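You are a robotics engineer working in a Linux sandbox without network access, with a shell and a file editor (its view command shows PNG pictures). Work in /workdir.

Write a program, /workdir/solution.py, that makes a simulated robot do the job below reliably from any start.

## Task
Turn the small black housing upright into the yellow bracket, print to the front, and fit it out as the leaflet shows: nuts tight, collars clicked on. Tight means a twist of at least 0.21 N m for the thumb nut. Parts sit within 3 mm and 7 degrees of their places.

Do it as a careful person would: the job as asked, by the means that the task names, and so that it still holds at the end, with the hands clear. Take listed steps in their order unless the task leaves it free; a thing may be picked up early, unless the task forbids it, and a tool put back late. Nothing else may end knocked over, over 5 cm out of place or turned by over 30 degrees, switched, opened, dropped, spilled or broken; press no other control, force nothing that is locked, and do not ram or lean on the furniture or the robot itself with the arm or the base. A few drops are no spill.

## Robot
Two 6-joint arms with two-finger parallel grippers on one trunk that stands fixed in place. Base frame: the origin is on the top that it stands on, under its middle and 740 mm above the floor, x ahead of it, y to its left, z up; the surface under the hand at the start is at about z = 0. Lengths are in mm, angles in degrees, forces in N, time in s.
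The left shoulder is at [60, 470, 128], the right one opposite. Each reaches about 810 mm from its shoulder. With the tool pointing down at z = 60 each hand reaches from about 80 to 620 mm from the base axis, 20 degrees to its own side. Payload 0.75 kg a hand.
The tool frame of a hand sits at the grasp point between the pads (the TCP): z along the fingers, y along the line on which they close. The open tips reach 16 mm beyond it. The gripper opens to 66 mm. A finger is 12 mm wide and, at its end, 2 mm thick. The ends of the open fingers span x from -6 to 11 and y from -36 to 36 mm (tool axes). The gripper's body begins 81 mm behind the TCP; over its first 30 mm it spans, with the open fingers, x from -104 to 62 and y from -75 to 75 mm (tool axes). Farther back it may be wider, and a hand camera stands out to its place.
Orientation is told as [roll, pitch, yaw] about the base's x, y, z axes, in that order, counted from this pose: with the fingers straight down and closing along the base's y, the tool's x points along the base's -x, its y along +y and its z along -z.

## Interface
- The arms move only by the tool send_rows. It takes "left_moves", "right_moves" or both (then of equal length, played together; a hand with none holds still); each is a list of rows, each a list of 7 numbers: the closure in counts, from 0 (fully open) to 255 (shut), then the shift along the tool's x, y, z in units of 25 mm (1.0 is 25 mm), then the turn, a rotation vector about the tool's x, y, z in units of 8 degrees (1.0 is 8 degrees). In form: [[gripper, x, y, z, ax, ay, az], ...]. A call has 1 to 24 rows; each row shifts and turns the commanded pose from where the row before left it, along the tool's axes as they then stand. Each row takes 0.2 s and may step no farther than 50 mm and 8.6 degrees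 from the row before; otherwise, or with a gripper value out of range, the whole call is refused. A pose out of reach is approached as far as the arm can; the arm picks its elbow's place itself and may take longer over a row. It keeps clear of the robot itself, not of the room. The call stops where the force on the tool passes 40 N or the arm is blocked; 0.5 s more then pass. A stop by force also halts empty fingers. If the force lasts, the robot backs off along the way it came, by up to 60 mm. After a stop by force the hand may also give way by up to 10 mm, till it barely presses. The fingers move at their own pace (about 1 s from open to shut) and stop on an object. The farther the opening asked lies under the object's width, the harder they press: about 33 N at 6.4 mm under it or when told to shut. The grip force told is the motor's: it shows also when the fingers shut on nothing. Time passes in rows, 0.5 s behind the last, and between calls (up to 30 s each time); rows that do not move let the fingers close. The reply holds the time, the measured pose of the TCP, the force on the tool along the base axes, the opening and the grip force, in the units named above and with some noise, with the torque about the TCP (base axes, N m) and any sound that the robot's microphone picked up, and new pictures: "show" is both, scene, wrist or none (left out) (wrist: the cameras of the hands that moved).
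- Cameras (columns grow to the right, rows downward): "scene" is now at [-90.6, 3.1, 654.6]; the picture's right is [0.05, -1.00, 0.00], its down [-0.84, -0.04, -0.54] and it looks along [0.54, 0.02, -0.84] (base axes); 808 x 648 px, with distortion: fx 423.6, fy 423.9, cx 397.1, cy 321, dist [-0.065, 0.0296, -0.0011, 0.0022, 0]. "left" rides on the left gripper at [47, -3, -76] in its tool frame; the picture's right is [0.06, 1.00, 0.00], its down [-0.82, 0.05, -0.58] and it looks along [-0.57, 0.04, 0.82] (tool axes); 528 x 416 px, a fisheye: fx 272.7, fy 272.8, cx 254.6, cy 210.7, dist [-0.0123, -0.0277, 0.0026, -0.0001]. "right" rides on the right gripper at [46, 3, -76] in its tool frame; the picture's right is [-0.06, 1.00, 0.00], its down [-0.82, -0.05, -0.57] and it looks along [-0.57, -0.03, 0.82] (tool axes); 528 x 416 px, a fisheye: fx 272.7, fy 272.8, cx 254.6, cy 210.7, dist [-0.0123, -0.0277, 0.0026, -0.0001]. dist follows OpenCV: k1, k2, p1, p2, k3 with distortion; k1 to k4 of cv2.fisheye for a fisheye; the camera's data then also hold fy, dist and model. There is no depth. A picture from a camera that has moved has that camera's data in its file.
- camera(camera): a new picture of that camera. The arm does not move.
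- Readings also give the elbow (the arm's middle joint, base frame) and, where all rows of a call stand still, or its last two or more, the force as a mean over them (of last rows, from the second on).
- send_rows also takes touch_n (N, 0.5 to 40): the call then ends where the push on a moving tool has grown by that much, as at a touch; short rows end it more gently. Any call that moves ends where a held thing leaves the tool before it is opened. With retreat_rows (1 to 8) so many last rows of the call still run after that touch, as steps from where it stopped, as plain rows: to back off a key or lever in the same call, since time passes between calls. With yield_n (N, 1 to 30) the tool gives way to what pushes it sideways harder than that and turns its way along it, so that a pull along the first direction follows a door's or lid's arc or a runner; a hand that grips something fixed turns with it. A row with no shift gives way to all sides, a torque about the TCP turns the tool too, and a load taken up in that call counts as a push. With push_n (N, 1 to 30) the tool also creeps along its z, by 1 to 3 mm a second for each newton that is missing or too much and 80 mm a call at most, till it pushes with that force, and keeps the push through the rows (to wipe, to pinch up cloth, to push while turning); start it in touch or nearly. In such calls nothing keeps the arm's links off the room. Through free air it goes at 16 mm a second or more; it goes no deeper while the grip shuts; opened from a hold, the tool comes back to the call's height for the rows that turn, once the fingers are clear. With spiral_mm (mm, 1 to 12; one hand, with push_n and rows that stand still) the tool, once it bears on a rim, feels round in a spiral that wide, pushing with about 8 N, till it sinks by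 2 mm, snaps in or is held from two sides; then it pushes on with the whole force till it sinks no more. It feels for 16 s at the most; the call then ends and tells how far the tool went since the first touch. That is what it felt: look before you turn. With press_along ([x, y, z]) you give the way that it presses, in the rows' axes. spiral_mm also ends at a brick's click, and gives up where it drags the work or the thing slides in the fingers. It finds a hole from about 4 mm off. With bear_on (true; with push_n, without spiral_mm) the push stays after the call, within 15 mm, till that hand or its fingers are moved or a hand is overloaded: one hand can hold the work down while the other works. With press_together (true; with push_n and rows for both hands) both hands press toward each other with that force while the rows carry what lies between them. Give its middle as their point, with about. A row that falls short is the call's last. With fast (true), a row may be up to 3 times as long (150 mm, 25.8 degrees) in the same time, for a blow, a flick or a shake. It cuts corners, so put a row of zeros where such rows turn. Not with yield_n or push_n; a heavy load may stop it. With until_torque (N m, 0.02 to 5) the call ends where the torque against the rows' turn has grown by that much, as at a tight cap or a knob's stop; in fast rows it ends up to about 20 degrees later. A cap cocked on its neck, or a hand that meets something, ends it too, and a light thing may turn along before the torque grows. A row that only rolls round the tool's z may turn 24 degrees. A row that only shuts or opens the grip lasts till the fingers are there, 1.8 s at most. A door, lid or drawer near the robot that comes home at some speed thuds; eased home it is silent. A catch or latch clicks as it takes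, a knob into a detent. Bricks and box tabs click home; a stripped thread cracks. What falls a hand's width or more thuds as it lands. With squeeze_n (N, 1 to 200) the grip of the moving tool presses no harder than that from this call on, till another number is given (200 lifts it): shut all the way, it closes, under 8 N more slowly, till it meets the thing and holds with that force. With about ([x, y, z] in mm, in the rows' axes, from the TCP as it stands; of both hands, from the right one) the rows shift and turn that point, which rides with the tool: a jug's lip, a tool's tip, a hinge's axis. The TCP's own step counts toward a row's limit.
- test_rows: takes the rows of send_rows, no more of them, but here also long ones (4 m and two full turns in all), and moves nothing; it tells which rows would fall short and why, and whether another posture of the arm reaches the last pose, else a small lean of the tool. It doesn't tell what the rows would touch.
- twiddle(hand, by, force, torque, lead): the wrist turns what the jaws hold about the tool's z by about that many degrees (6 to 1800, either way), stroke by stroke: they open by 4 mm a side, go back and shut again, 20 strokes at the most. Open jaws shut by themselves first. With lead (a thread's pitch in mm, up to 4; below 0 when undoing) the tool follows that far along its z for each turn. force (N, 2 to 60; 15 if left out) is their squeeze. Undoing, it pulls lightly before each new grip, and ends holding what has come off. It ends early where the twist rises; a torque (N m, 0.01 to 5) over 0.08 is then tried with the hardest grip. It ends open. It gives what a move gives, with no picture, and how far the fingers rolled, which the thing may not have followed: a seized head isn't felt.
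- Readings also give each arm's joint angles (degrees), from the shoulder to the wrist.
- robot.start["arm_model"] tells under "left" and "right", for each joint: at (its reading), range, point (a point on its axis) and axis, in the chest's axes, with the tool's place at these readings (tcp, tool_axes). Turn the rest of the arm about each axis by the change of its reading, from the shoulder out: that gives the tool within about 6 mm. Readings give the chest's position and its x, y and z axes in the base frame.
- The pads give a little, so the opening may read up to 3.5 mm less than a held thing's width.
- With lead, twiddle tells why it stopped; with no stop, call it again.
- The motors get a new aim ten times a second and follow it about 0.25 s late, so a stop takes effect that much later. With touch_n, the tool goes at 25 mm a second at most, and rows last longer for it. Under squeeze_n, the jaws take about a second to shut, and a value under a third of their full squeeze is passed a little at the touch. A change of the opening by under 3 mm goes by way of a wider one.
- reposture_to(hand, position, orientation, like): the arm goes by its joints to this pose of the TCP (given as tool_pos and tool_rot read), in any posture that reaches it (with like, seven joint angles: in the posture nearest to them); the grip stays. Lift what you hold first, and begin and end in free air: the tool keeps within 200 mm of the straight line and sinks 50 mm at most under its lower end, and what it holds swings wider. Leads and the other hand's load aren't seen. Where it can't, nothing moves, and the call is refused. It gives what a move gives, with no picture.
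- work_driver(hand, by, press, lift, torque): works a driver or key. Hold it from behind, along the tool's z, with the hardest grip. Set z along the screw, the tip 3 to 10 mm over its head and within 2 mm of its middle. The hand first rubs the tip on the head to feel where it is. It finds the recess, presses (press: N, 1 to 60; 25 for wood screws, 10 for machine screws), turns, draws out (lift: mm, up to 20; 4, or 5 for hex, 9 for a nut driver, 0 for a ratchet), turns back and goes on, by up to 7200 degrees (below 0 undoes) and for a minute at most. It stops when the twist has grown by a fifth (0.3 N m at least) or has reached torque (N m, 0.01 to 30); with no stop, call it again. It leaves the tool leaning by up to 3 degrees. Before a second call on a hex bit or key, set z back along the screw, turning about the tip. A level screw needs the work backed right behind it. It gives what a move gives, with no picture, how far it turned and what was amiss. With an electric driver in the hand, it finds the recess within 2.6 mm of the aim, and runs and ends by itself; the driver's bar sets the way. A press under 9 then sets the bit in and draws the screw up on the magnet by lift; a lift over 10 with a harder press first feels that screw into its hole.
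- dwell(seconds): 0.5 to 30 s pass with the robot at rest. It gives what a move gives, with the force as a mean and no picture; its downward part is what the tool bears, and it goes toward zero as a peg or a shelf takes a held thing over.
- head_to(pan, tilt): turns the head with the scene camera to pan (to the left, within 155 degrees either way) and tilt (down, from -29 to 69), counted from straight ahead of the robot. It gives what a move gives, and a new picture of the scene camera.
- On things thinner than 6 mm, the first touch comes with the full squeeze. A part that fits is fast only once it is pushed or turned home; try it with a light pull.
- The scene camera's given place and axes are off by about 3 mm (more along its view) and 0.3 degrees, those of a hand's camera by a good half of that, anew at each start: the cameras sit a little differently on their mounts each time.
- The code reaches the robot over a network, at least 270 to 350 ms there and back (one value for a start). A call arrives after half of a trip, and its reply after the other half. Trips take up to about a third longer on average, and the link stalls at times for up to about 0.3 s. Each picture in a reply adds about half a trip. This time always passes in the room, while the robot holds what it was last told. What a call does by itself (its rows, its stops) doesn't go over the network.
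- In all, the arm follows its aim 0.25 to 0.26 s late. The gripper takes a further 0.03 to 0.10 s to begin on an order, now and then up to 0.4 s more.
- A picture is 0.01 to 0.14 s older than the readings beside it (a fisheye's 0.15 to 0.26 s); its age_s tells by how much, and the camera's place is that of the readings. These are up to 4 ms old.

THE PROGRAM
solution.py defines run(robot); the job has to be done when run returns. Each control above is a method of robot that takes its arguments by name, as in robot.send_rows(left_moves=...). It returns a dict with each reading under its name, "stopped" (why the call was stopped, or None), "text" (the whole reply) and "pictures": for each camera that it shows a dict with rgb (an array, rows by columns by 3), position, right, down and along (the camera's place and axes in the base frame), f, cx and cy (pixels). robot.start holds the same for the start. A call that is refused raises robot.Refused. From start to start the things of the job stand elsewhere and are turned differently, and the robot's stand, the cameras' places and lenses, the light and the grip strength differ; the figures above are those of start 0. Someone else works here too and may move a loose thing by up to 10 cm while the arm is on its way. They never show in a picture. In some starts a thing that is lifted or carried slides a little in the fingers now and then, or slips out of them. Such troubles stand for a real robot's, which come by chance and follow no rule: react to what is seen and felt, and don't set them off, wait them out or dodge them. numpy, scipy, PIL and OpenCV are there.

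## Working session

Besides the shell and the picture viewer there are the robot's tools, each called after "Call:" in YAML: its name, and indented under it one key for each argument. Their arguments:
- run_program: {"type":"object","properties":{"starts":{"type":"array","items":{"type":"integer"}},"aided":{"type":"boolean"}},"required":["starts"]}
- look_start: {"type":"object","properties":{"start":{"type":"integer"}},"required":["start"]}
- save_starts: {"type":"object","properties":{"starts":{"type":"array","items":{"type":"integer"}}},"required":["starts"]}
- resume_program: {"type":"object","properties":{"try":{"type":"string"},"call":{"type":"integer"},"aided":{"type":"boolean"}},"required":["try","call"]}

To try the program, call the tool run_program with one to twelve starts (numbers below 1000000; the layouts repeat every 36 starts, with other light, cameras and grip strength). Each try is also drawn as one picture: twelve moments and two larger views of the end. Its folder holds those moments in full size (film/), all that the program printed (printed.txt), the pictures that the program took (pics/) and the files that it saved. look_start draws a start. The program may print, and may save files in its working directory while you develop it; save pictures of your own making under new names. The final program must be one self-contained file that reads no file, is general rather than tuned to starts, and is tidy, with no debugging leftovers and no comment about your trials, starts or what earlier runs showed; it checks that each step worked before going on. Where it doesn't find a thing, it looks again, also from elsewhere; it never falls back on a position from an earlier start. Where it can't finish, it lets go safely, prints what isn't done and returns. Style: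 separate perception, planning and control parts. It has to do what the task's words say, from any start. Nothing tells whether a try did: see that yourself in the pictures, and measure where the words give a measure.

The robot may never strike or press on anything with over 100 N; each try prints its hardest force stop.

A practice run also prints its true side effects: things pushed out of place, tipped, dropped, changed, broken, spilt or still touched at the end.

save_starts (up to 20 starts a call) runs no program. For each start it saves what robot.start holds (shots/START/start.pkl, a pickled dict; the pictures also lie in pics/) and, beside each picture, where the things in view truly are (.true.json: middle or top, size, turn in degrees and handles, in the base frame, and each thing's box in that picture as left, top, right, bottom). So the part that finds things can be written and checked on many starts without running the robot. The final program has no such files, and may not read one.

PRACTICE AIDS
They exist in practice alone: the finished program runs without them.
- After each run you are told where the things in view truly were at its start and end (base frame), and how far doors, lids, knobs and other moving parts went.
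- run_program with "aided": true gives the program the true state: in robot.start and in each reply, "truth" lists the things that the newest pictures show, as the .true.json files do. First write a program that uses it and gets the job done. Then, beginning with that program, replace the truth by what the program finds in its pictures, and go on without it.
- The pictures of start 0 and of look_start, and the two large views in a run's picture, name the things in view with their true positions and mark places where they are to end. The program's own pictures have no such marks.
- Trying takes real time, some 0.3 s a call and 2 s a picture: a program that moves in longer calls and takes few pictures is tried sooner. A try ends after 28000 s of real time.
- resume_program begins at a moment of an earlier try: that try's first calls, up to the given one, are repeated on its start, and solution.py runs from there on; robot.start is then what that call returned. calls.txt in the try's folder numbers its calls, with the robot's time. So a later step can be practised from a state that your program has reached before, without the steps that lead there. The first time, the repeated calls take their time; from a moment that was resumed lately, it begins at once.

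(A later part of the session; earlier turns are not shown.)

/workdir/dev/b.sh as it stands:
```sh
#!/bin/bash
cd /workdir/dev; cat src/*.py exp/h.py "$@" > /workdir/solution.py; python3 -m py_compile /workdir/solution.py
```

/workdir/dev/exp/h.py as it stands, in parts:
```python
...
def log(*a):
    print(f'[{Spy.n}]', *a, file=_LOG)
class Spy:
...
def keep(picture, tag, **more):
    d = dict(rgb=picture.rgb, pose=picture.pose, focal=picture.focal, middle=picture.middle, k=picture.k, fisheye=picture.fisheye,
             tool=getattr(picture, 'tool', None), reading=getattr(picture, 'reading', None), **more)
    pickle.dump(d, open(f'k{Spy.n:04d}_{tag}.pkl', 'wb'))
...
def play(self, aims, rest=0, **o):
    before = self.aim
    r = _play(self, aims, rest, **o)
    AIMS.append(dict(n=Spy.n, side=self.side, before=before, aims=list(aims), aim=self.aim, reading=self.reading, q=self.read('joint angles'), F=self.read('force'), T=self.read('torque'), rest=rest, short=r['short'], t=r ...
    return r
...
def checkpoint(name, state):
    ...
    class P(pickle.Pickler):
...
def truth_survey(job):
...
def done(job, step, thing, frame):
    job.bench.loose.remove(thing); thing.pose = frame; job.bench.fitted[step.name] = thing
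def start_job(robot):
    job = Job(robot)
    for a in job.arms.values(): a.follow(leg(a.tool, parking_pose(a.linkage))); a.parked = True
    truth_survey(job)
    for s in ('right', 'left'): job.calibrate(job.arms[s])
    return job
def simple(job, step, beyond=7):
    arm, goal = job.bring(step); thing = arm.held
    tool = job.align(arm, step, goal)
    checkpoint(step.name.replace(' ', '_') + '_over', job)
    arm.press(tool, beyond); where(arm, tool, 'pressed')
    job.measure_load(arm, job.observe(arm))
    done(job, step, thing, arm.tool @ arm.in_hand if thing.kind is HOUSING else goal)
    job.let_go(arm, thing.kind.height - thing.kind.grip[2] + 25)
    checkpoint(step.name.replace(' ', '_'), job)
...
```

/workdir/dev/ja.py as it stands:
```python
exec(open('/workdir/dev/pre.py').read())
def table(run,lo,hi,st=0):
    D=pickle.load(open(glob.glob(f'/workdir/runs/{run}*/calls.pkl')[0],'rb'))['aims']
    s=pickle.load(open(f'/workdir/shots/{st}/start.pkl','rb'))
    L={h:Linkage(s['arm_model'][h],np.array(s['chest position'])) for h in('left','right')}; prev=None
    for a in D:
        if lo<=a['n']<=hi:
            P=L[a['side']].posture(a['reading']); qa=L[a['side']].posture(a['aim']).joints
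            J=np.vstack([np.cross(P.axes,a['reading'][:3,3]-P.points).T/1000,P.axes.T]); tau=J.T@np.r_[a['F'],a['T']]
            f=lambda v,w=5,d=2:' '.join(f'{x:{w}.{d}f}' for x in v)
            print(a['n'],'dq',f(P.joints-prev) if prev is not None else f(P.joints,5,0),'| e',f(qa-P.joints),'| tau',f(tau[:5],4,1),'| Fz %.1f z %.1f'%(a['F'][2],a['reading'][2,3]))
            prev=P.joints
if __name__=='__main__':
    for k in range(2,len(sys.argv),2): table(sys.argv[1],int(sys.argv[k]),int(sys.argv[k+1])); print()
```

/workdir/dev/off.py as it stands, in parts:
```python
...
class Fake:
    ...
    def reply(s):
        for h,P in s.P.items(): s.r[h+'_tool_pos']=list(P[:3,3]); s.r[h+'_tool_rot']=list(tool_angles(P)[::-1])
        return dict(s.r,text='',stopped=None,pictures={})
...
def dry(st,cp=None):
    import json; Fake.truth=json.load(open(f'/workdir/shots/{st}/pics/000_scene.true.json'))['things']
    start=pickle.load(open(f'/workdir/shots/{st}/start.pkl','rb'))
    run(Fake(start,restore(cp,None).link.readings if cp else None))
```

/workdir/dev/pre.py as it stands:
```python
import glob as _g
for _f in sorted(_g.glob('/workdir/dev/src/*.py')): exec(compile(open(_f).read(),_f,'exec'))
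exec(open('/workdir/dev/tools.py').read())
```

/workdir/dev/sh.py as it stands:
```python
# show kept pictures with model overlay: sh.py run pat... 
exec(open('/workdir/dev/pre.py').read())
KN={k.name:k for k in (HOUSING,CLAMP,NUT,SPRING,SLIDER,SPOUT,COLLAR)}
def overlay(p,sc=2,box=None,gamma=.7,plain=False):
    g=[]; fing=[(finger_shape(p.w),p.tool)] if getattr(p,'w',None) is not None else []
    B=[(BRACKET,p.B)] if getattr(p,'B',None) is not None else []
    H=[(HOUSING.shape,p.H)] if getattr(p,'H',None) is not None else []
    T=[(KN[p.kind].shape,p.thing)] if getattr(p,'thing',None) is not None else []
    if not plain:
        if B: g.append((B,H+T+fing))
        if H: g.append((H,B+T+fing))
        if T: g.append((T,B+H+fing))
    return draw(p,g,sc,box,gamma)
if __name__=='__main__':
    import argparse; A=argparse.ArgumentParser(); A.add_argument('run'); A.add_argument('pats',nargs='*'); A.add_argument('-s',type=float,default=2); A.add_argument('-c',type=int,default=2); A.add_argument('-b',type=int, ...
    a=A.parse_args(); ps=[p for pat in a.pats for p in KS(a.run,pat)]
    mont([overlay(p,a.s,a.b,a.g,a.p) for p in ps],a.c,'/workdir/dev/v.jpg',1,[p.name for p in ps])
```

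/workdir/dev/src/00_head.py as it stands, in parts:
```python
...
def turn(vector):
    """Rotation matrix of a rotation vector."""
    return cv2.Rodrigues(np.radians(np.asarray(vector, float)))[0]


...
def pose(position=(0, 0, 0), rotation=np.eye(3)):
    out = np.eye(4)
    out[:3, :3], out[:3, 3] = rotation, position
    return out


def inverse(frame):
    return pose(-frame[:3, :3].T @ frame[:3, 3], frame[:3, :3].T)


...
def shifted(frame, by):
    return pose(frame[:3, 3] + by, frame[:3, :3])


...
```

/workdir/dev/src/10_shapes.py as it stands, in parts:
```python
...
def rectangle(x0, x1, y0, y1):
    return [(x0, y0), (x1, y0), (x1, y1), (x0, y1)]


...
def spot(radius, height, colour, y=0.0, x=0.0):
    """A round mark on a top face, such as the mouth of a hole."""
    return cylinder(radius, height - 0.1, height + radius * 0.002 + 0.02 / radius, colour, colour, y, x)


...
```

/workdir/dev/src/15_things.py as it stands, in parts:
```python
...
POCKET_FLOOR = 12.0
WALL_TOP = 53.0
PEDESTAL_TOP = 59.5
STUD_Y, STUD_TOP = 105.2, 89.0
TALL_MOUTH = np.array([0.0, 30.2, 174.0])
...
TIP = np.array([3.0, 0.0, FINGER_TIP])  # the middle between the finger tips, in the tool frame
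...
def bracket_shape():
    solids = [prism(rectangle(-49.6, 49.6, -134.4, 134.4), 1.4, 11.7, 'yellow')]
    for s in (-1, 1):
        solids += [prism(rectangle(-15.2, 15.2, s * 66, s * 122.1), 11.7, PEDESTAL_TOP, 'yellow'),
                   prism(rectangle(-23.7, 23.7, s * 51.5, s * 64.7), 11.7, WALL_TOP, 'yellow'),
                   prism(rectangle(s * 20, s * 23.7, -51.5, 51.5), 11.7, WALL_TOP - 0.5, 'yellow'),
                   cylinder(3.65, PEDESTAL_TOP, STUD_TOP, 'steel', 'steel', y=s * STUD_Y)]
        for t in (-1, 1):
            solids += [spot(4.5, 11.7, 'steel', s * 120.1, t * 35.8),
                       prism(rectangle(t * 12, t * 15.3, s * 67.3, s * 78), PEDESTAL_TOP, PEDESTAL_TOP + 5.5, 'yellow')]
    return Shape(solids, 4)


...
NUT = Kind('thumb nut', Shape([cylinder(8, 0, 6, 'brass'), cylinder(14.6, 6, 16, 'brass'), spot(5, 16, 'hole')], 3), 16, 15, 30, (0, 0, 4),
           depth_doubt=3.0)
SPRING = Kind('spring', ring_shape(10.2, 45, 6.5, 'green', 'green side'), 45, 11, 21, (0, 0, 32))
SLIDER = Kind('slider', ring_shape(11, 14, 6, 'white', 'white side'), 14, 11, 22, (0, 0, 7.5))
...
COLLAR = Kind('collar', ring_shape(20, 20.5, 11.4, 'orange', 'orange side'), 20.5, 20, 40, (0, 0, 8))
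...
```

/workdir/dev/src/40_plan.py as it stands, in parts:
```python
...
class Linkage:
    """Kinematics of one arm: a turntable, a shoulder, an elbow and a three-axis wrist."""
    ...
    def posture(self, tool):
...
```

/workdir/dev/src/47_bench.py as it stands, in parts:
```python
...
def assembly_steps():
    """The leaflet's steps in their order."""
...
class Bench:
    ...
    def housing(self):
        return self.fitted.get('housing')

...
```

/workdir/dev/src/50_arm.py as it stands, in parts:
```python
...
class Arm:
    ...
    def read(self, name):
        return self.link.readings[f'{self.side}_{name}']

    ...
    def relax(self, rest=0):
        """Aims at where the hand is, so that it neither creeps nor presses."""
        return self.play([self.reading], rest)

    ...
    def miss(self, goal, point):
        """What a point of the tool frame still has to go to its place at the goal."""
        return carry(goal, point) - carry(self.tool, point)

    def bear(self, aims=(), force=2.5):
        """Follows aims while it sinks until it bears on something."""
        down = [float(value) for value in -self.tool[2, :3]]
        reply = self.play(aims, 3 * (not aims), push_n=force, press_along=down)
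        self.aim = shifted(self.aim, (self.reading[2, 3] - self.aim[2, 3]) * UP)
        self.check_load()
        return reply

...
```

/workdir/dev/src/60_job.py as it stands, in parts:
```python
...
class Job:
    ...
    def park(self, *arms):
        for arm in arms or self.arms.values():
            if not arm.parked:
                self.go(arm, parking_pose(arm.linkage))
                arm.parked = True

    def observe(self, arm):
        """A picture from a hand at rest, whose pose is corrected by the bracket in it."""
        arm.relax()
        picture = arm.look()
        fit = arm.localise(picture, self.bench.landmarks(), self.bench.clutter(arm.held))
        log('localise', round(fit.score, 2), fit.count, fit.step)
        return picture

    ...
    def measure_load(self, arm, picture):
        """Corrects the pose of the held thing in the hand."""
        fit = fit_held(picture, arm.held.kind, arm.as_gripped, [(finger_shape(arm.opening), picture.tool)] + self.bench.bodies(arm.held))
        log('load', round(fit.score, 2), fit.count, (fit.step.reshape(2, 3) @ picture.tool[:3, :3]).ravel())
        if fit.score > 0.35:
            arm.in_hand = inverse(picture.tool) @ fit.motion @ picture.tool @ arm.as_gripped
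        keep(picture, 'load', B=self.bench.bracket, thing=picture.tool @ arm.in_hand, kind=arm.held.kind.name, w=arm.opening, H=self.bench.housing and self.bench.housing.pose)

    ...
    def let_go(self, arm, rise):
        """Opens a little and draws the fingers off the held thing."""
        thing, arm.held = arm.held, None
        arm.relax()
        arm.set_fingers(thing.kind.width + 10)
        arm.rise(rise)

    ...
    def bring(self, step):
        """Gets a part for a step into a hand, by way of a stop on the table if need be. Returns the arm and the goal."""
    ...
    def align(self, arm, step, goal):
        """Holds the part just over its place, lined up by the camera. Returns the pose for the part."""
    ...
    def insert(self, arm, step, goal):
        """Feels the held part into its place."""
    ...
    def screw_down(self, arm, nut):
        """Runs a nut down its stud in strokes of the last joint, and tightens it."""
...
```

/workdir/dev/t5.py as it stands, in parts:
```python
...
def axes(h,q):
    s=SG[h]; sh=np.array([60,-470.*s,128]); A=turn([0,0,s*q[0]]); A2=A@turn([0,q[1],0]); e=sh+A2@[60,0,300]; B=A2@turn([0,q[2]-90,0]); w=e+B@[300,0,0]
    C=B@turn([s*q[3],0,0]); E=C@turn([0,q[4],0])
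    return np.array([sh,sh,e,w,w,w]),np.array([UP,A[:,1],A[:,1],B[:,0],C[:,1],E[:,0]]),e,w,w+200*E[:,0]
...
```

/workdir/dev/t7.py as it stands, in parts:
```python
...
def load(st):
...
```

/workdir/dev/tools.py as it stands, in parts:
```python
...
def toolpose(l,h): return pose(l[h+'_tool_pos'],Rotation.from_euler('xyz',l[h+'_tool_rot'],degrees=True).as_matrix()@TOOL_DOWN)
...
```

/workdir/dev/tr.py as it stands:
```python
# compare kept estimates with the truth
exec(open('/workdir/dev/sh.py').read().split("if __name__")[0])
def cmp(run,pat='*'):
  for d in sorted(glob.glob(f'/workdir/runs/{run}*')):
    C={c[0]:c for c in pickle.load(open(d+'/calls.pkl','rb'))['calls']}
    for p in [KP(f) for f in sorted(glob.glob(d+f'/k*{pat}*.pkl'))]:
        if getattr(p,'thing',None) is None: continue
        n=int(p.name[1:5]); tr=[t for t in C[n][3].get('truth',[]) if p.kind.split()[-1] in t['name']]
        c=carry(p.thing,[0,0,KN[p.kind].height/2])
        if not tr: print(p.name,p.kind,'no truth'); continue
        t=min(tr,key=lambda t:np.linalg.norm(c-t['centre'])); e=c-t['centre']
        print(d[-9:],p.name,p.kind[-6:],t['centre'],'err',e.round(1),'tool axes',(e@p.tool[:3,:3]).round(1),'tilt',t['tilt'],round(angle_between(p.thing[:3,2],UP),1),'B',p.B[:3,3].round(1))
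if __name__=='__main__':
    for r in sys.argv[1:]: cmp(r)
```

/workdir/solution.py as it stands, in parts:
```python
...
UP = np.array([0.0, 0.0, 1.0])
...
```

```bash
cd /workdir/dev; python3 - <<'E'
s=open('src/15_things.py').read()
for a,b in (("WALL_TOP = 53.0","WALL_TOP = 52.0"),("PEDESTAL_TOP = 59.5","PEDESTAL_TOP = 60.6"),("105.2, 89.0","105.1, 89.6"),("rectangle(-49.6, 49.6, -134.4, 134.4), 1.4, 11.7","rectangle(-50, 50, -135, 135), 2.5, 12.2"),
 ("rectangle(-15.2, 15.2, s * 66, s * 122.1), 11.7","rectangle(-15.6, 15.6, s * 66, s * 122.1), 12.2"),("rectangle(-23.7, 23.7, s * 51.5, s * 64.7), 11.7","rectangle(-24.4, 24.4, s * 52, s * 64.6), 12.2"),
 ("rectangle(s * 20, s * 23.7, -51.5, 51.5), 11.7, WALL_TOP - 0.5","rectangle(s * 20.4, s * 24.4, -52, 52), 12.2, WALL_TOP - 0.1"),("spot(4.5, 11.7, 'steel', s * 120.1, t * 35.8)","spot(4.5, 12.2, 'steel', s * 120, t * 36.4)"),
 ("rectangle(t * 12, t * 15.3, s * 67.3, s * 78), PEDESTAL_TOP, PEDESTAL_TOP + 5.5","rectangle(t * 12, t * 15.7, s * 67.4, s * 78.2), PEDESTAL_TOP, 65"),("30.2","30.0")):
    assert a in s,a; s=s.replace(a,b)
s=s.replace("(0, 30.0, 128)","(0, 30, 128)")
open('src/15_things.py','w').write(s)
h=open('exp/h.py').read()
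h=h[:h.index("def simple(")]
h=h.replace("AIMS.append(dict(n=Spy.n, side=self.side, before=before, aims=list(aims), aim=self.aim","AIMS.append(dict(n=Spy.n, side=self.side, before=before, aim=self.aim")
open('exp/h.py','w').write(h)
E
cat > exp/x12.py <<'E'
def whole(job, steps):
    for step in steps:
        tag = step.name.replace(' ', '_')
        arm, goal = job.bring(step); thing = arm.held
        seen = job.align(arm, step, goal)
        checkpoint(tag + '_over', job)
        ok = job.insert(arm, step, seen); log('INSERTED', step.name, ok)
        if step.kind is COLLAR and ok:
            for n in (5, 10, 15, 20, 25):
                r = arm.bear(force=n); log('collar', n, -arm.miss(seen @ inverse(arm.in_hand), TIP), arm.read('force'), r.get('sound'))
            arm.relax()
        job.measure_load(arm, job.observe(arm))
        if not ok: return
        done(job, step, thing, goal)
        job.let_go(arm, thing.kind.height - thing.kind.grip[2] + 25)
        keep(job.observe(arm), 'after', B=job.bench.bracket, H=job.bench.housing.pose, w=arm.opening, thing=thing.pose, kind=thing.kind.name)
        if step.kind is NUT:
            checkpoint(tag + '_on', job)
            job.screw_down(arm, thing)
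            thing.pose = shifted(thing.pose, -7.5 * UP)
            keep(job.observe(arm), 'after', B=job.bench.bracket, H=job.bench.housing.pose, w=arm.opening, thing=thing.pose, kind=thing.kind.name)
        if step.kind in (SPRING, SLIDER): del job.bench.fitted[step.name]
        job.park(); truth_survey(job)
        checkpoint(tag, job)
def experiment(robot):
    job = start_job(robot)
    whole(job, assembly_steps())
E
./b.sh exp/x12.py; sed -i '/^_follow=/,/^Arm.follow=follow/d' off.py; cat >> off.py <<'E'
def joint_play(p): return np.full(6,1e-4)
_sr=Fake.send_rows
def send_rows(s,**k):
    r=_sr(s,**k)
    if 'push_n' in k:
        for h in s.P:
            if h+'_moves' in k: s.P[h]=shifted(s.P[h],-s.sink*UP)
        r=s.reply()
    if 'until_torque' in k and np.random.rand()<.3: r['stopped']='torque'
    return r
Fake.send_rows=send_rows; Fake.sink=6
E
time python3 -c "exec(open('/workdir/dev/off.py').read()); dry(0)"; grep -E "PLAN|INSERTED|strokes|Error|Trouble" /tmp/off/log.txt | cut -c1-220
```

```text
[28] PLAN housing [261.2 325.9  19. ] [('left', array([  0., -48.,   0.]), array([290., 320.,   0.]), 11), ('left', array([  0., -10.,   0.]), array([301.4,  49.6,  12. ]), 6)]
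[46] PLAN housing [290. 320.   0.] [('left', array([  0., -10.,   0.]), array([301.4,  49.6,  12. ]), 6)]
[78] INSERTED housing True
[87] PLAN right toe clamp [ 527. -281.    0.] [('right', array([0., 0., 0.]), array([301.3, -38. ,  60.6]), 15)]
[115] INSERTED right toe clamp True
[124] PLAN left toe clamp [397.  63.   0.] [('left', array([  0., -12.,   0.]), array([150.,  60.,   0.]), 23), ('left', array([ 0., 12.,  0.]), array([301.6, 137.2,  60.6]), 12)]
[143] PLAN left toe clamp [150.  60.   0.] [('left', array([ 0., 12.,  0.]), array([301.6, 137.2,  60.6]), 12)]
[172] INSERTED left toe clamp True
[181] PLAN right thumb nut [ 270. -254.    0.] [('right', array([0., 0., 0.]), array([301.2, -55.5,  80.1]), 4)]
[203] INSERTED right thumb nut True
[210] strokes 168.0 [144.   0.   0.]
[251] PLAN left thumb nut [ 181. -223.    0.] [('left', array([-165.,  -42.,    0.]), array([301.6, 154.7,  80.1]), 25)]
[273] INSERTED left thumb nut True
[280] strokes 84.0 [120.2   6.1   3.5]
[316] PLAN spring [472. 182.   0.] [('left', array([-90., -12.,   0.]), array([301.5,  79.6, 154. ]), 19)]
[342] INSERTED spring True
[351] PLAN slider [194. 165.   0.] [('left', array([-15.,   0.,   0.]), array([301.5,  79.6, 178.5]), 18)]
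[376] INSERTED slider True
[385] PLAN short spout [ 182. -120.    0.] [('right', array([120., -12.,   0.]), array([301.4,  19.6, 116.4]), 5)]
[410] INSERTED short spout True
[419] PLAN tall spout [464.  91.   0.] [('left', array([-135.,  -12.,    0.]), array([301.5,  79.6, 172. ]), 6)]
[444] INSERTED tall spout True
[453] PLAN short collar [ 346. -143.    0.] [('right', array([135., -12.,   0.]), array([301.4,  19.6, 118.4]), 5)]
[487] INSERTED short collar True
[502] PLAN tall collar [ 297. -338.    0.] [('right', array([ 45., -32.,   0.]), array([301.5,  79.6, 174. ]), 14)]
[537] INSERTED tall collar True
real	0m50.097s
user	0m49.960s
sys	0m0.328s
```

Call:
run_program:
  starts: [0,2,5,8,11,13]
  aided: true

```text
start 0: the program ran to its end; ended at 143 s after 76 calls; force stops 0; side effects: guide shell is still touched; picture: runs/018_start0/film.png
truly, at the start (base frame, mm): small black housing middle [348.0, 332.0, 19.0], turned -86.0 degrees; green spring middle [472.0, 182.0, 23.0], turned 52.0 degrees; white slider middle [194.0, 165.0, 7.0], turned -53.0 degrees; toe clamp middle [397.0, 63.0, 6.0], turned 110.0 degrees; grey hose spout middle [182.0, -120.0, 25.0], turned -46.0 degrees; toe clamp middle [527.0, -281.0, 6.0], turned 19.0 degrees; grey hose spout middle [464.0, 91.0, 25.0], turned 99.0 degrees; thumb nut middle [181.0, -223.0, 8.0], turned 100.0 degrees; orange collar middle [346.0, -143.0, 10.0], turned -87.0 degrees; thumb nut middle [270.0, -254.0, 8.0], turned 48.0 degrees; orange collar middle [297.0, -338.0, 10.0], turned -133.0 degrees; leaflet middle [611.0, 41.0, 133.0], turned -89.0 degrees
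truly, at the end (base frame, mm): small black housing middle [309.0, 46.0, 109.0], turned -90.0 degrees; green spring middle [472.0, 182.0, 23.0], turned 52.0 degrees; white slider middle [194.0, 165.0, 7.0], turned -53.0 degrees; toe clamp middle [397.0, 63.0, 6.0], turned 110.0 degrees; grey hose spout middle [182.0, -120.0, 25.0], turned -46.0 degrees; toe clamp middle [527.0, -281.0, 6.0], turned 19.0 degrees; grey hose spout middle [464.0, 91.0, 25.0], turned 99.0 degrees; thumb nut middle [181.0, -223.0, 8.0], turned 100.0 degrees; orange collar middle [346.0, -143.0, 10.0], turned -87.0 degrees; thumb nut middle [270.0, -254.0, 8.0], turned 48.0 degrees; orange collar middle [297.0, -338.0, 10.0], turned -133.0 degrees; leaflet middle [611.0, 41.0, 133.0], turned -89.0 degrees

start 2: the program ran to its end; ended at 60 s after 34 calls; force stops 0; side effects: none; picture: runs/018_start2/film.png
truly, at the start (base frame, mm): small black housing middle [366.0, 197.0, 19.0], turned -104.0 degrees; green spring middle [367.0, 346.0, 23.0], turned -147.0 degrees; white slider middle [414.0, 321.0, 7.0], turned -152.0 degrees; toe clamp middle [465.0, -112.0, 6.0], turned 115.0 degrees; grey hose spout middle [377.0, -326.0, 25.0], turned 126.0 degrees; toe clamp middle [436.0, -18.0, 6.0], turned -142.0 degrees; grey hose spout middle [60.0, -116.0, 25.0], turned -38.0 degrees; thumb nut middle [147.0, -377.0, 8.0], turned -175.0 degrees; orange collar middle [464.0, -354.0, 10.0], turned -89.0 degrees; thumb nut middle [243.0, -347.0, 8.0], turned 145.0 degrees; orange collar middle [351.0, -403.0, 10.0], turned -104.0 degrees; leaflet middle [658.0, 23.0, 133.0], turned -88.0 degrees
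truly, at the end (base frame, mm): small black housing middle [366.0, 197.0, 19.0], turned -104.0 degrees; green spring middle [367.0, 346.0, 23.0], turned -147.0 degrees; white slider middle [414.0, 321.0, 7.0], turned -152.0 degrees; toe clamp middle [465.0, -112.0, 6.0], turned 115.0 degrees; grey hose spout middle [377.0, -326.0, 25.0], turned 126.0 degrees; toe clamp middle [436.0, -18.0, 6.0], turned -142.0 degrees; grey hose spout middle [60.0, -116.0, 25.0], turned -38.0 degrees; thumb nut middle [147.0, -377.0, 8.0], turned -175.0 degrees; orange collar middle [464.0, -354.0, 10.0], turned -89.0 degrees; thumb nut middle [243.0, -347.0, 8.0], turned 145.0 degrees; orange collar middle [351.0, -403.0, 10.0], turned -104.0 degrees; leaflet middle [658.0, 23.0, 133.0], turned -88.0 degrees
Traceback (most recent call last):
  File "solution.py", line 1480, in run
    try: experiment(Spy(robot))
         ~~~~~~~~~~^^^^^^^^^^^^
  File "solution.py", line 1529, in experiment
    whole(job, assembly_steps())
    ~~~~~^^^^^^^^^^^^^^^^^^^^^^^
  File "solution.py", line 1506, in whole
    arm, goal = job.bring(step); thing = arm.held
                ~~~~~~~~~^^^^^^
  File "solution.py", line 1341, in bring
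    self.pick(arm, thing, plan[0].grasp)
    ~~~~~~~~~^^^^^^^^^^^^^^^^^^^^^^^^^^^
  File "solution.py", line 1301, in pick
    raise Trouble(f'the fingers did not get round the {kind.name}')
<run_path>.Trouble: the fingers did not get round the housing

start 5: the program ran to its end; ended at 135 s after 76 calls; force stops 0; side effects: guide shell is still touched; picture: runs/018_start5/film.png
truly, at the start (base frame, mm): small black housing middle [336.0, 330.0, 19.0], turned -91.0 degrees; green spring middle [366.0, 218.0, 23.0], turned 133.0 degrees; white slider middle [189.0, 217.0, 7.0], turned 46.0 degrees; toe clamp middle [475.0, -18.0, 6.0], turned 157.0 degrees; grey hose spout middle [198.0, -62.0, 25.0], turned -71.0 degrees; toe clamp middle [465.0, -145.0, 6.0], turned -165.0 degrees; grey hose spout middle [511.0, 73.0, 25.0], turned -91.0 degrees; thumb nut middle [189.0, -309.0, 8.0], turned -108.0 degrees; orange collar middle [298.0, -281.0, 10.0], turned -92.0 degrees; thumb nut middle [244.0, -169.0, 8.0], turned -94.0 degrees; orange collar middle [529.0, -297.0, 10.0], turned -106.0 degrees; leaflet middle [644.0, 15.0, 133.0], turned -90.0 degrees
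truly, at the end (base frame, mm): small black housing middle [309.0, 48.0, 105.0], turned -90.0 degrees; green spring middle [366.0, 218.0, 23.0], turned 133.0 degrees; white slider middle [189.0, 217.0, 7.0], turned 46.0 degrees; toe clamp middle [475.0, -18.0, 6.0], turned 157.0 degrees; grey hose spout middle [198.0, -62.0, 25.0], turned -71.0 degrees; toe clamp middle [465.0, -145.0, 6.0], turned -165.0 degrees; thumb nut middle [189.0, -309.0, 8.0], turned -108.0 degrees; orange collar middle [298.0, -281.0, 10.0], turned -92.0 degrees; thumb nut middle [244.0, -169.0, 8.0], turned -94.0 degrees; orange collar middle [529.0, -297.0, 10.0], turned -106.0 degrees; leaflet middle [644.0, 15.0, 133.0], turned -90.0 degrees

start 8: the program ran to its end; ended at 61 s after 34 calls; force stops 0; side effects: none; picture: runs/018_start8/film.png
truly, at the start (base frame, mm): small black housing middle [371.0, 296.0, 19.0], turned -98.0 degrees; green spring middle [369.0, 113.0, 23.0], turned 36.0 degrees; white slider middle [198.0, 355.0, 7.0], turned -4.0 degrees; toe clamp middle [500.0, -292.0, 6.0], turned 169.0 degrees; grey hose spout middle [421.0, 146.0, 25.0], turned -3.0 degrees; toe clamp middle [440.0, 38.0, 6.0], turned 171.0 degrees; grey hose spout middle [171.0, -352.0, 25.0], turned 89.0 degrees; thumb nut middle [339.0, -176.0, 8.0], turned -74.0 degrees; orange collar middle [432.0, -184.0, 10.0], turned -75.0 degrees; thumb nut middle [230.0, -201.0, 8.0], turned -7.0 degrees; orange collar middle [358.0, -342.0, 10.0], turned -93.0 degrees; leaflet middle [605.0, 12.0, 133.0], turned -94.0 degrees
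truly, at the end (base frame, mm): small black housing middle [371.0, 296.0, 19.0], turned -98.0 degrees; green spring middle [369.0, 113.0, 23.0], turned 36.0 degrees; white slider middle [198.0, 355.0, 7.0], turned -4.0 degrees; toe clamp middle [500.0, -292.0, 6.0], turned 169.0 degrees; grey hose spout middle [421.0, 146.0, 25.0], turned -3.0 degrees; toe clamp middle [440.0, 38.0, 6.0], turned 171.0 degrees; grey hose spout middle [171.0, -352.0, 25.0], turned 89.0 degrees; thumb nut middle [339.0, -176.0, 8.0], turned -74.0 degrees; orange collar middle [432.0, -184.0, 10.0], turned -75.0 degrees; thumb nut middle [230.0, -201.0, 8.0], turned -7.0 degrees; orange collar middle [358.0, -342.0, 10.0], turned -93.0 degrees; leaflet middle [605.0, 12.0, 133.0], turned -94.0 degrees
Traceback (most recent call last):
  File "solution.py", line 1480, in run
    try: experiment(Spy(robot))
         ~~~~~~~~~~^^^^^^^^^^^^
  File "solution.py", line 1529, in experiment
    whole(job, assembly_steps())
    ~~~~~^^^^^^^^^^^^^^^^^^^^^^^
  File "solution.py", line 1506, in whole
    arm, goal = job.bring(step); thing = arm.held
                ~~~~~~~~~^^^^^^
  File "solution.py", line 1341, in bring
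    self.pick(arm, thing, plan[0].grasp)
    ~~~~~~~~~^^^^^^^^^^^^^^^^^^^^^^^^^^^
  File "solution.py", line 1301, in pick
    raise Trouble(f'the fingers did not get round the {kind.name}')
<run_path>.Trouble: the fingers did not get round the housing

start 11: the program ran to its end; ended at 61 s after 34 calls; force stops 0; side effects: none; picture: runs/018_start11/film.png
truly, at the start (base frame, mm): small black housing middle [271.0, 188.0, 19.0], turned -93.0 degrees; green spring middle [382.0, 305.0, 23.0], turned 36.0 degrees; white slider middle [404.0, 355.0, 7.0], turned -73.0 degrees; toe clamp middle [319.0, -242.0, 6.0], turned -54.0 degrees; grey hose spout middle [474.0, 106.0, 25.0], turned 22.0 degrees; toe clamp middle [102.0, -137.0, 6.0], turned 19.0 degrees; grey hose spout middle [132.0, -266.0, 25.0], turned -22.0 degrees; thumb nut middle [210.0, -237.0, 8.0], turned 168.0 degrees; orange collar middle [424.0, -260.0, 10.0], turned -120.0 degrees; thumb nut middle [324.0, -415.0, 8.0], turned -81.0 degrees; orange collar middle [471.0, -388.0, 10.0], turned -117.0 degrees; leaflet middle [651.0, -165.0, 133.0], turned -87.0 degrees
truly, at the end (base frame, mm): small black housing middle [271.0, 188.0, 19.0], turned -93.0 degrees; green spring middle [382.0, 305.0, 23.0], turned 36.0 degrees; white slider middle [404.0, 355.0, 7.0], turned -73.0 degrees; toe clamp middle [319.0, -242.0, 6.0], turned -54.0 degrees; grey hose spout middle [474.0, 106.0, 25.0], turned 22.0 degrees; toe clamp middle [102.0, -137.0, 6.0], turned 19.0 degrees; grey hose spout middle [132.0, -266.0, 25.0], turned -22.0 degrees; thumb nut middle [210.0, -237.0, 8.0], turned 168.0 degrees; orange collar middle [424.0, -260.0, 10.0], turned -120.0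 degrees; thumb nut middle [324.0, -415.0, 8.0], turned -81.0 degrees; orange collar middle [471.0, -388.0, 10.0], turned -117.0 degrees
Traceback (most recent call last):
  File "solution.py", line 1480, in run
    try: experiment(Spy(robot))
         ~~~~~~~~~~^^^^^^^^^^^^
  File "solution.py", line 1529, in experiment
    whole(job, assembly_steps())
    ~~~~~^^^^^^^^^^^^^^^^^^^^^^^
  File "solution.py", line 1506, in whole
    arm, goal = job.bring(step); thing = arm.held
                ~~~~~~~~~^^^^^^
  File "solution.py", line 1341, in bring
    self.pick(arm, thing, plan[0].grasp)
    ~~~~~~~~~^^^^^^^^^^^^^^^^^^^^^^^^^^^
  File "solution.py", line 1301, in pick
    raise Trouble(f'the fingers did not get round the {kind.name}')
<run_path>.Trouble: the fingers did not get round the housing

start 13: the program ran to its end; ended at 84 s after 49 calls; force stops 0; side effects: none; picture: runs/018_start13/film.png
truly, at the start (base frame, mm): small black housing middle [219.0, 319.0, 19.0], turned -107.0 degrees; green spring middle [431.0, 191.0, 23.0], turned 48.0 degrees; white slider middle [154.0, 98.0, 7.0], turned 0.0 degrees; toe clamp middle [315.0, -375.0, 6.0], turned -100.0 degrees; grey hose spout middle [115.0, -289.0, 25.0], turned -6.0 degrees; toe clamp middle [154.0, -139.0, 6.0], turned 151.0 degrees; grey hose spout middle [114.0, -47.0, 25.0], turned 8.0 degrees; thumb nut middle [198.0, -221.0, 8.0], turned -53.0 degrees; orange collar middle [425.0, -101.0, 10.0], turned 50.0 degrees; thumb nut middle [275.0, -168.0, 8.0], turned -62.0 degrees; orange collar middle [454.0, -258.0, 10.0], turned 150.0 degrees; leaflet middle [617.0, 44.0, 133.0], turned -102.0 degrees
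truly, at the end (base frame, mm): small black housing middle [245.0, 326.0, 19.0], turned -92.0 degrees; green spring middle [431.0, 191.0, 23.0], turned 48.0 degrees; white slider middle [154.0, 98.0, 7.0], turned 0.0 degrees; toe clamp middle [315.0, -375.0, 6.0], turned -100.0 degrees; grey hose spout middle [115.0, -289.0, 25.0], turned -6.0 degrees; toe clamp middle [154.0, -139.0, 6.0], turned 151.0 degrees; grey hose spout middle [114.0, -47.0, 25.0], turned 8.0 degrees; thumb nut middle [198.0, -221.0, 8.0], turned -53.0 degrees; orange collar middle [425.0, -101.0, 10.0], turned 50.0 degrees; thumb nut middle [275.0, -168.0, 8.0], turned -62.0 degrees; orange collar middle [454.0, -258.0, 10.0], turned 150.0 degrees
Traceback (most recent call last):
  File "solution.py", line 1480, in run
    try: experiment(Spy(robot))
         ~~~~~~~~~~^^^^^^^^^^^^
  File "solution.py", line 1529, in experiment
    whole(job, assembly_steps())
    ~~~~~^^^^^^^^^^^^^^^^^^^^^^^
  File "solution.py", line 1506, in whole
    arm, goal = job.bring(step); thing = arm.held
                ~~~~~~~~~^^^^^^
  File "solution.py", line 1341, in bring
    self.pick(arm, thing, plan[0].grasp)
    ~~~~~~~~~^^^^^^^^^^^^^^^^^^^^^^^^^^^
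  File "solution.py", line 1295, in pick
    seen = self.measure(arm, thing)
  File "solution.py", line 1280, in measure
    raise Trouble(f'the {thing.kind.name} is not where it was')
<run_path>.Trouble: the housing is not where it was
```

```bash
cd /workdir/runs; for s in 2 8 11 13; do echo == $s; grep -E "measure|at grasp|closed|load|down" 018_start$s/log.txt | cut -c1-150; done; for s in 0 5; do echo == $s; tail -n +12 018_start$s/log.txt | grep -v -E "localise|send_rows" | cut -c1-150; done; cd ../dev; python3 ja.py 018_start2 31 34; python3 ja.py 018_start8 31 34
```

```text
== 2
[31] measure housing 0.77 261 [ 1.  -4.9 -1.2  0.  -0.3  0.2]
[34] at grasp [ 1.3 -1.   5.5 -0.4 -0.6  0. ]
== 8
[31] measure housing 0.78 257 [ 2.1 -0.9 -0.5  0.1 -0.3 -0.2]
[34] at grasp [ 1.7  0.1  3.4 -0.1 -0.3  0. ]
== 11
[31] measure housing 0.7 273 [-3.3  5.1  1.5  0.1 -0.2 -0.5]
[34] at grasp [ 0.9  0.3  3.9 -0.  -0.4  0.1]
== 13
[31] measure housing 0.76 263 [ 2.2 -0.4  0.4 -0.  -0.3 -0. ]
[34] at grasp [ 1.  -0.7  2.8 -0.2 -0.6  0.1]
[36] closed 41.2 [ 1.  -0.7  3.  -0.2 -0.6  0.1]
[40] load 0.21 217 [-3.   0.   0.6  0.1 -4.9 -0.6]
[43] down [-0.4  0.3  1.1  0.   0.1 -0. ] [-0.6, 0.3, -0.3]
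[49] measure housing 0.07 322 [ 2.7  4.  -0.1  0.   0.   2.8]
    seen = self.measure(arm, thing)
  File "solution.py", line 1280, in measure
== 0
[31] measure housing 0.79 281 [-2.7 -2.4  0.1  0.1 -0.1 -0.1]
[34] at grasp [ 0.5 -0.1  0.  -0.1 -0.2  0.3]
[36] closed 41.2 [ 0.9  0.5  1.1  0.1 -0.3  0.1]
[40] load 0.7 203 [ 0.7 -0.4  0.3  0.  -0.6  0.3]
[43] down [ 1.5  1.9  2.1 -0.1 -0.4  0.4] [-1.6, -0.7, 3.5]
[46] PLAN housing [291.5 321.9   0. ] [('left', array([  0., -10.,   0.]), array([301.5,  49.6,  12. ]), 6)]
[49] measure housing 0.72 324 [ 0.1  0.8  0.4  0.1 -0.5  1.1]
[52] at grasp [-0.4 -0.5  0.5 -0.1  0.1 -0. ]
[54] closed 41.4 [ 0.  -0.3  0.6 -0.1 -0.  -0. ]
[58] load 0.64 257 [-0.2 -0.7 -0.1  0.3  0.1  0.4]
[62] load 0.74 257 [-0.1 -0.9 -0.2  0.  -0.   0.4]
[62] CHECKPOINT housing_over
[65] feel 2.0 [-0.5 -0.7 34.4] F [3.1, -4.5, -1.4]
[67] feel 2.0 [ 0.5 -3.5 23.7] F [-1.8, 3.8, -4.6]
[69] feel 2.0 [ 2.6 -5.  12.9] F [-1.7, 7.1, -1.9]
[70] feel 3.0 [ 4.9 -4.9 10.4] F [-0.4, 4.9, 4.1]
[71] feel 4.0 [ 6.6 -6.4 11.1] F [0.4, 3.2, 5.5]
[72] feel 5.0 [ 6.6 -6.8 10.4] F [0.0, 2.0, 8.0]
[73] felt [ 8.3 -7.6 10.5] F [1.7, 0.9, 8.0]
[74] INSERTED housing False
[76] load 0.28 255 [-0.1 -0.  -0.8 -0.1  2.   0.2]
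== 5
[31] measure housing 0.77 264 [ 2.9 -3.4  0.   0.2 -0.3 -0.3]
[34] at grasp [ 0.3 -0.4  0.7  0.2  0.1  0.3]
[36] closed 41.6 [-0.3 -0.8  1.1  0.4  0.   0.4]
[40] load 0.72 172 [ 0.3 -0.5  0.1 -0.1 -0.2 -0.4]
[43] down [ 1.  -0.6  4.8 -0.1 -0.1  0.1] [-1.8, 0.5, 1.6]
[46] PLAN housing [311.  339.4   0. ] [('left', array([  0., -10.,   0.]), array([307.1,  46.2,  12. ]), 6)]
[49] measure housing 0.73 320 [ 0.5  1.1  1.   0.3 -0.1  0.3]
[52] at grasp [ 0.2  0.3  2.7 -0.1 -0.3 -0.5]
[54] closed 40.6 [ 0.1  0.4  3.2 -0.2 -0.4 -0.5]
[58] load 0.68 245 [-0.6 -0.4 -0.8 -0.4 -0.2  0.4]
[62] load 0.64 244 [-0.7 -0.4 -0.9 -0.4 -0.   0.4]
[62] CHECKPOINT housing_over
[65] feel 2.0 [ 1.1 -0.6 39.3] F [2.3, -3.5, -1.2]
[67] feel 2.0 [ 1.2 -1.8 21.3] F [-0.6, 1.6, -2.8]
[69] feel 2.0 [ 7.4 -5.   8.3] F [-2.0, 1.2, 3.6]
[70] feel 3.0 [ 7.6 -5.2  8.5] F [-2.5, 2.6, 4.5]
[71] feel 4.0 [ 7.  -5.7  8.6] F [-2.9, 3.2, -2.1]
[72] feel 5.0 [ 7.7 -7.3  9.6] F [-2.8, 0.3, 0.5]
[73] felt [ 7.2 -7.1  8.4] F [-1.6, 2.1, -0.9]
[74] INSERTED housing False
[76] load 0.27 223 [-0.1 -0.  -2.1 -0.4  0.9  0.2]
32 dq   -29    49    57   -14   108   -18 | e -0.25 -0.32  0.86  0.23 -0.59  0.11 | tau  0.3 -0.8 -0.4 -0.0  0.3 | Fz 2.0 z 37.9
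33 dq -0.15 -0.00  0.68  0.05 -1.40  0.17 | e -0.18 -2.10  0.88  0.28 -0.36  0.12 | tau  0.5 -0.3 -1.3  0.0 -0.8 | Fz -0.2 z 33.1
34 dq  0.02 -0.01  0.72  0.15 -0.66  0.06 | e -0.11 -2.50  0.38  0.20 -0.22  0.16 | tau  0.5 -0.3 -1.4 -0.0 -1.0 | Fz -0.6 z 29.6

32 dq   -19    39    76    -6   100    -9 | e -0.03  0.47 -0.09  0.22  0.00 -0.15 | tau -0.1 -0.8 -0.5 -0.1  0.2 | Fz 2.0 z 35.7
33 dq -0.05  0.72  0.01  0.08 -1.02 -0.04 | e -0.24  0.45 -0.38  0.21 -0.06 -0.35 | tau -0.2  0.0  0.6 -0.1  0.5 | Fz 0.7 z 28.7
34 dq -0.18 -0.04  0.51 -0.06 -0.67 -0.11 | e -0.14 -1.38 -0.01  0.23  0.08 -0.29 | tau  0.2 -0.3 -1.3  0.1 -0.8 | Fz -0.4 z 26.3
```

```bash
cd /workdir/dev; python3 tr.py 018_start13 018_start0 | cut -c1-150; python3 - <<'E'
import cv2,glob,numpy as np
exec(open('/workdir/dev/sh.py').read().split("if __name__")[0])
a=overlay(KS('018_start13','0040')[0],1.3); b=overlay(KS('018_start0','0040')[0],1.3)
fs=sorted(glob.glob('/workdir/runs/018_start13/film/*')); print(len(fs))
ims=[cv2.resize(cv2.imread(f),(457,286)) for f in fs[8:11]]
top=np.hstack([a,b]); bot=np.hstack(ims); w=min(top.shape[1],bot.shape[1])
cv2.imwrite('v.jpg',np.vstack([top[:,:w],bot[:,:w]]))
E
```

```text
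8_start13 k0031_measure ousing [219.0, 319.0, 19.0] err [ 2.2 -0.4  0.7] tool axes [-1.2  0.2 -2.1] tilt 90 89.8 B [305.1  49.5  -0. ]
8_start13 k0040_load ousing [302.0, 322.0, 111.0] err [-14.   -1.3  -0.9] tool axes [10.2 -1.1 -9.6] tilt 19 0.4 B [305.1  49.5  -0. ]
8_start13 k0049_measure ousing [245.0, 326.0, 19.0] err [47.3 -1.8 67.9] tool axes [-58.  -1. -59.] tilt 90 0.0 B [305.1  49.5  -0. ]
18_start0 k0031_measure ousing [348.0, 332.0, 19.0] err [-2.6 -2.6  0.3] tool axes [ 2.2 -2.4  1.7] tilt 90 89.9 B [301.5  49.6   0. ]
18_start0 k0040_load ousing [291.0, 323.0, 110.0] err [-4.5 -1.1  2.7] tool axes [ 1.  -1.1 -5.2] tilt 1 1.1 B [301.5  49.6   0. ]
18_start0 k0049_measure ousing [295.0, 323.0, 87.0] err [-4.1 -0.5  0.4] tool axes [ 4.  -0.5 -1.1] tilt 0 0.5 B [301.5  49.6   0. ]
18_start0 k0058_load ousing [306.0, 53.0, 159.0] err [-4.2 -1.3  0.4] tool axes [ 4.1 -1.3 -1.2] tilt 1 0.9 B [301.5  49.6   0. ]
18_start0 k0062_load ousing [304.0, 50.0, 147.0] err [-4.  -0.8  0.5] tool axes [ 3.9 -0.8 -1.1] tilt 1 0.7 B [301.5  49.6   0. ]
18_start0 k0076_load ousing [309.0, 46.0, 109.0] err [-0.4 -2.6  1.4] tool axes [ 0.1 -2.6 -1.5] tilt 3 0.9 B [301.5  49.6   0. ]
12
```

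View /workdir/dev/v.jpg

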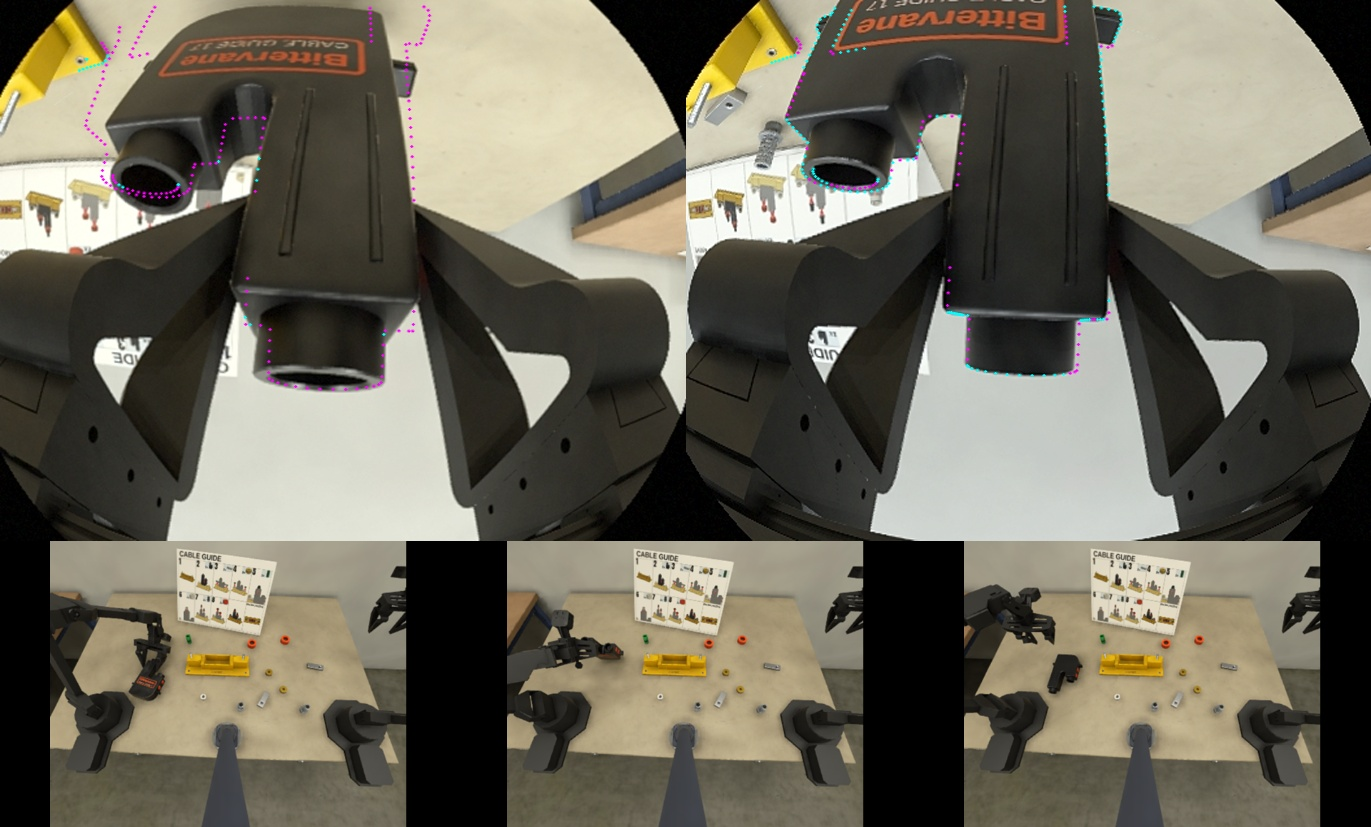

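```bash
cd /workdir/dev; cat > t22.py <<'E'
exec(open('/workdir/dev/pre.py').read())
def samples(d):
    st=int(d.split('start')[1]); s=pickle.load(open(f'/workdir/shots/{st%36}/start.pkl','rb'))
    L={h:Linkage(s['arm_model'][h],np.array(s['chest position'])) for h in('left','right')}
    cmd={h:toolpose(s,h) for h in L}; q={h:L[h].posture(cmd[h]).joints for h in L}; R=[]
    for n,name,k,r in pickle.load(open(d+'/calls.pkl','rb'))['calls']:
        if name!='send_rows': continue
        if 'push_n' in k or r['stopped']: break
        for h in L:
            if h+'_moves' not in k: continue
            Q=[L[h].posture(cmd[h]).joints]
            for row in k[h+'_moves']: cmd[h]=cmd[h]@pose(np.array(row[1:4])*25,turn(np.array(row[4:])*8)); Q.append(L[h].posture(cmd[h]).joints)
            Q=np.array(Q); rd=toolpose(r,h); P=L[h].posture(rd); e=Q[-1]-P.joints
            # how far the command has run in its last direction
            run=np.zeros(6)
            for j in range(6):
                dd=np.diff(Q[:,j])[::-1]; dd=dd[np.abs(dd)>1e-3]
                for x in dd:
                    if run[j]*x<0: break
                    run[j]+=x
            _,sh,el,wr=P.points[:4]; tcp=rd[:3,3]
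            g=[sum(np.cross(p-P.points[j],-w*UP)@P.axes[j]/1000 for p,w,l in(((sh+el)/2,8,1),((el+wr)/2,8,2),(wr+.35*(tcp-wr),9,4)) if j<=l) for j in range(6)]
            R.append(dict(n=n,h=h,e=e,run=run,dq=P.joints-q[h],g=np.array(g),rest=not any(k[h+'_moves'][-1][1:]))); q[h]=P.joints
    return R
if __name__=='__main__':
  for d in sorted(glob.glob('/workdir/runs/018*')):
    R=samples(d)
    for h in('left','right'):
        print(d[-7:],h[0],end=' ')
        for j in(1,2):
            S=[r for r in R if r['h']==h and abs(r['run'][j])>3.5 and r['rest']]
            print('| j%d'%(j+1),' '.join('%s%.1f:%.1f'%('+' if r['run'][j]>0 else '-',r['g'][j],r['e'][j]) for r in S),end=' ')
        print()
E
python3 t22.py
```

```text
_start0 l | j2 +4.8:0.8 +5.9:0.6 +5.6:0.7 +6.5:0.6 +7.6:0.4 | j3 -4.1:-0.4 -3.9:-0.4 -3.8:-0.5 -3.9:-0.5 +3.1:0.4 +3.9:-0.0 
_start0 r | j2 +6.6:0.7 +7.3:0.9 | j3 -4.1:-0.4 -4.1:-0.2 
start11 l | j2 +6.7:0.9 +7.4:0.8 +7.7:0.6 | j3 -4.1:-0.7 -4.1:-0.9 +3.0:0.2 
start11 r | j2 +4.8:0.9 +5.9:0.8 +5.7:0.7 +6.5:0.8 | j3 -4.1:-0.8 -3.9:-0.4 -3.8:-0.6 -3.8:-0.6 
start13 l | j2 +4.9:0.7 +5.9:1.2 +5.7:1.0 +6.6:0.7 +5.9:0.9 +6.0:0.9 | j3 -4.1:-0.1 -3.9:-0.8 -3.8:-0.5 -3.8:-0.0 +2.7:0.6 +3.9:-0.0 
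start13 r | j2 +6.7:0.3 +7.4:0.4 | j3 -4.1:-0.3 -4.1:-0.3 
_start2 l | j2 +6.8:-0.0 -6.2:-1.9 +5.9:0.3 +6.9:0.1 +8.9:0.1 | j3 -4.1:-0.5 +4.1:0.0 -4.0:-0.9 -4.0:-0.6 -3.5:-0.3 
_start2 r | j2 +4.9:0.1 +6.0:0.6 +5.5:1.1 +6.5:0.7 | j3 -4.1:-0.7 -3.9:-0.7 -3.8:-0.9 -3.9:-0.5 
_start5 l | j2 +4.9:0.8 +5.9:0.8 +5.7:0.8 +6.6:0.7 +7.5:0.3 | j3 -4.1:-0.6 -3.9:-0.6 -3.8:-0.7 -3.8:-0.6 +3.1:1.0 +4.0:-0.0 
_start5 r | j2 +6.7:0.2 +7.5:0.4 | j3 -4.1:0.1 -4.1:-1.0 
_start8 l | j2 +4.8:0.9 +5.8:1.0 +5.6:0.9 +6.5:1.0 +8.0:0.8 | j3 -4.1:-0.6 -3.9:-0.9 -3.8:-0.7 -3.9:-0.6 -3.3:-0.9 
_start8 r | j2 +6.7:0.7 +6.0:1.0 +7.1:0.6 | j3 -4.1:-0.3 +4.1:0.2 -4.0:-0.4 
```

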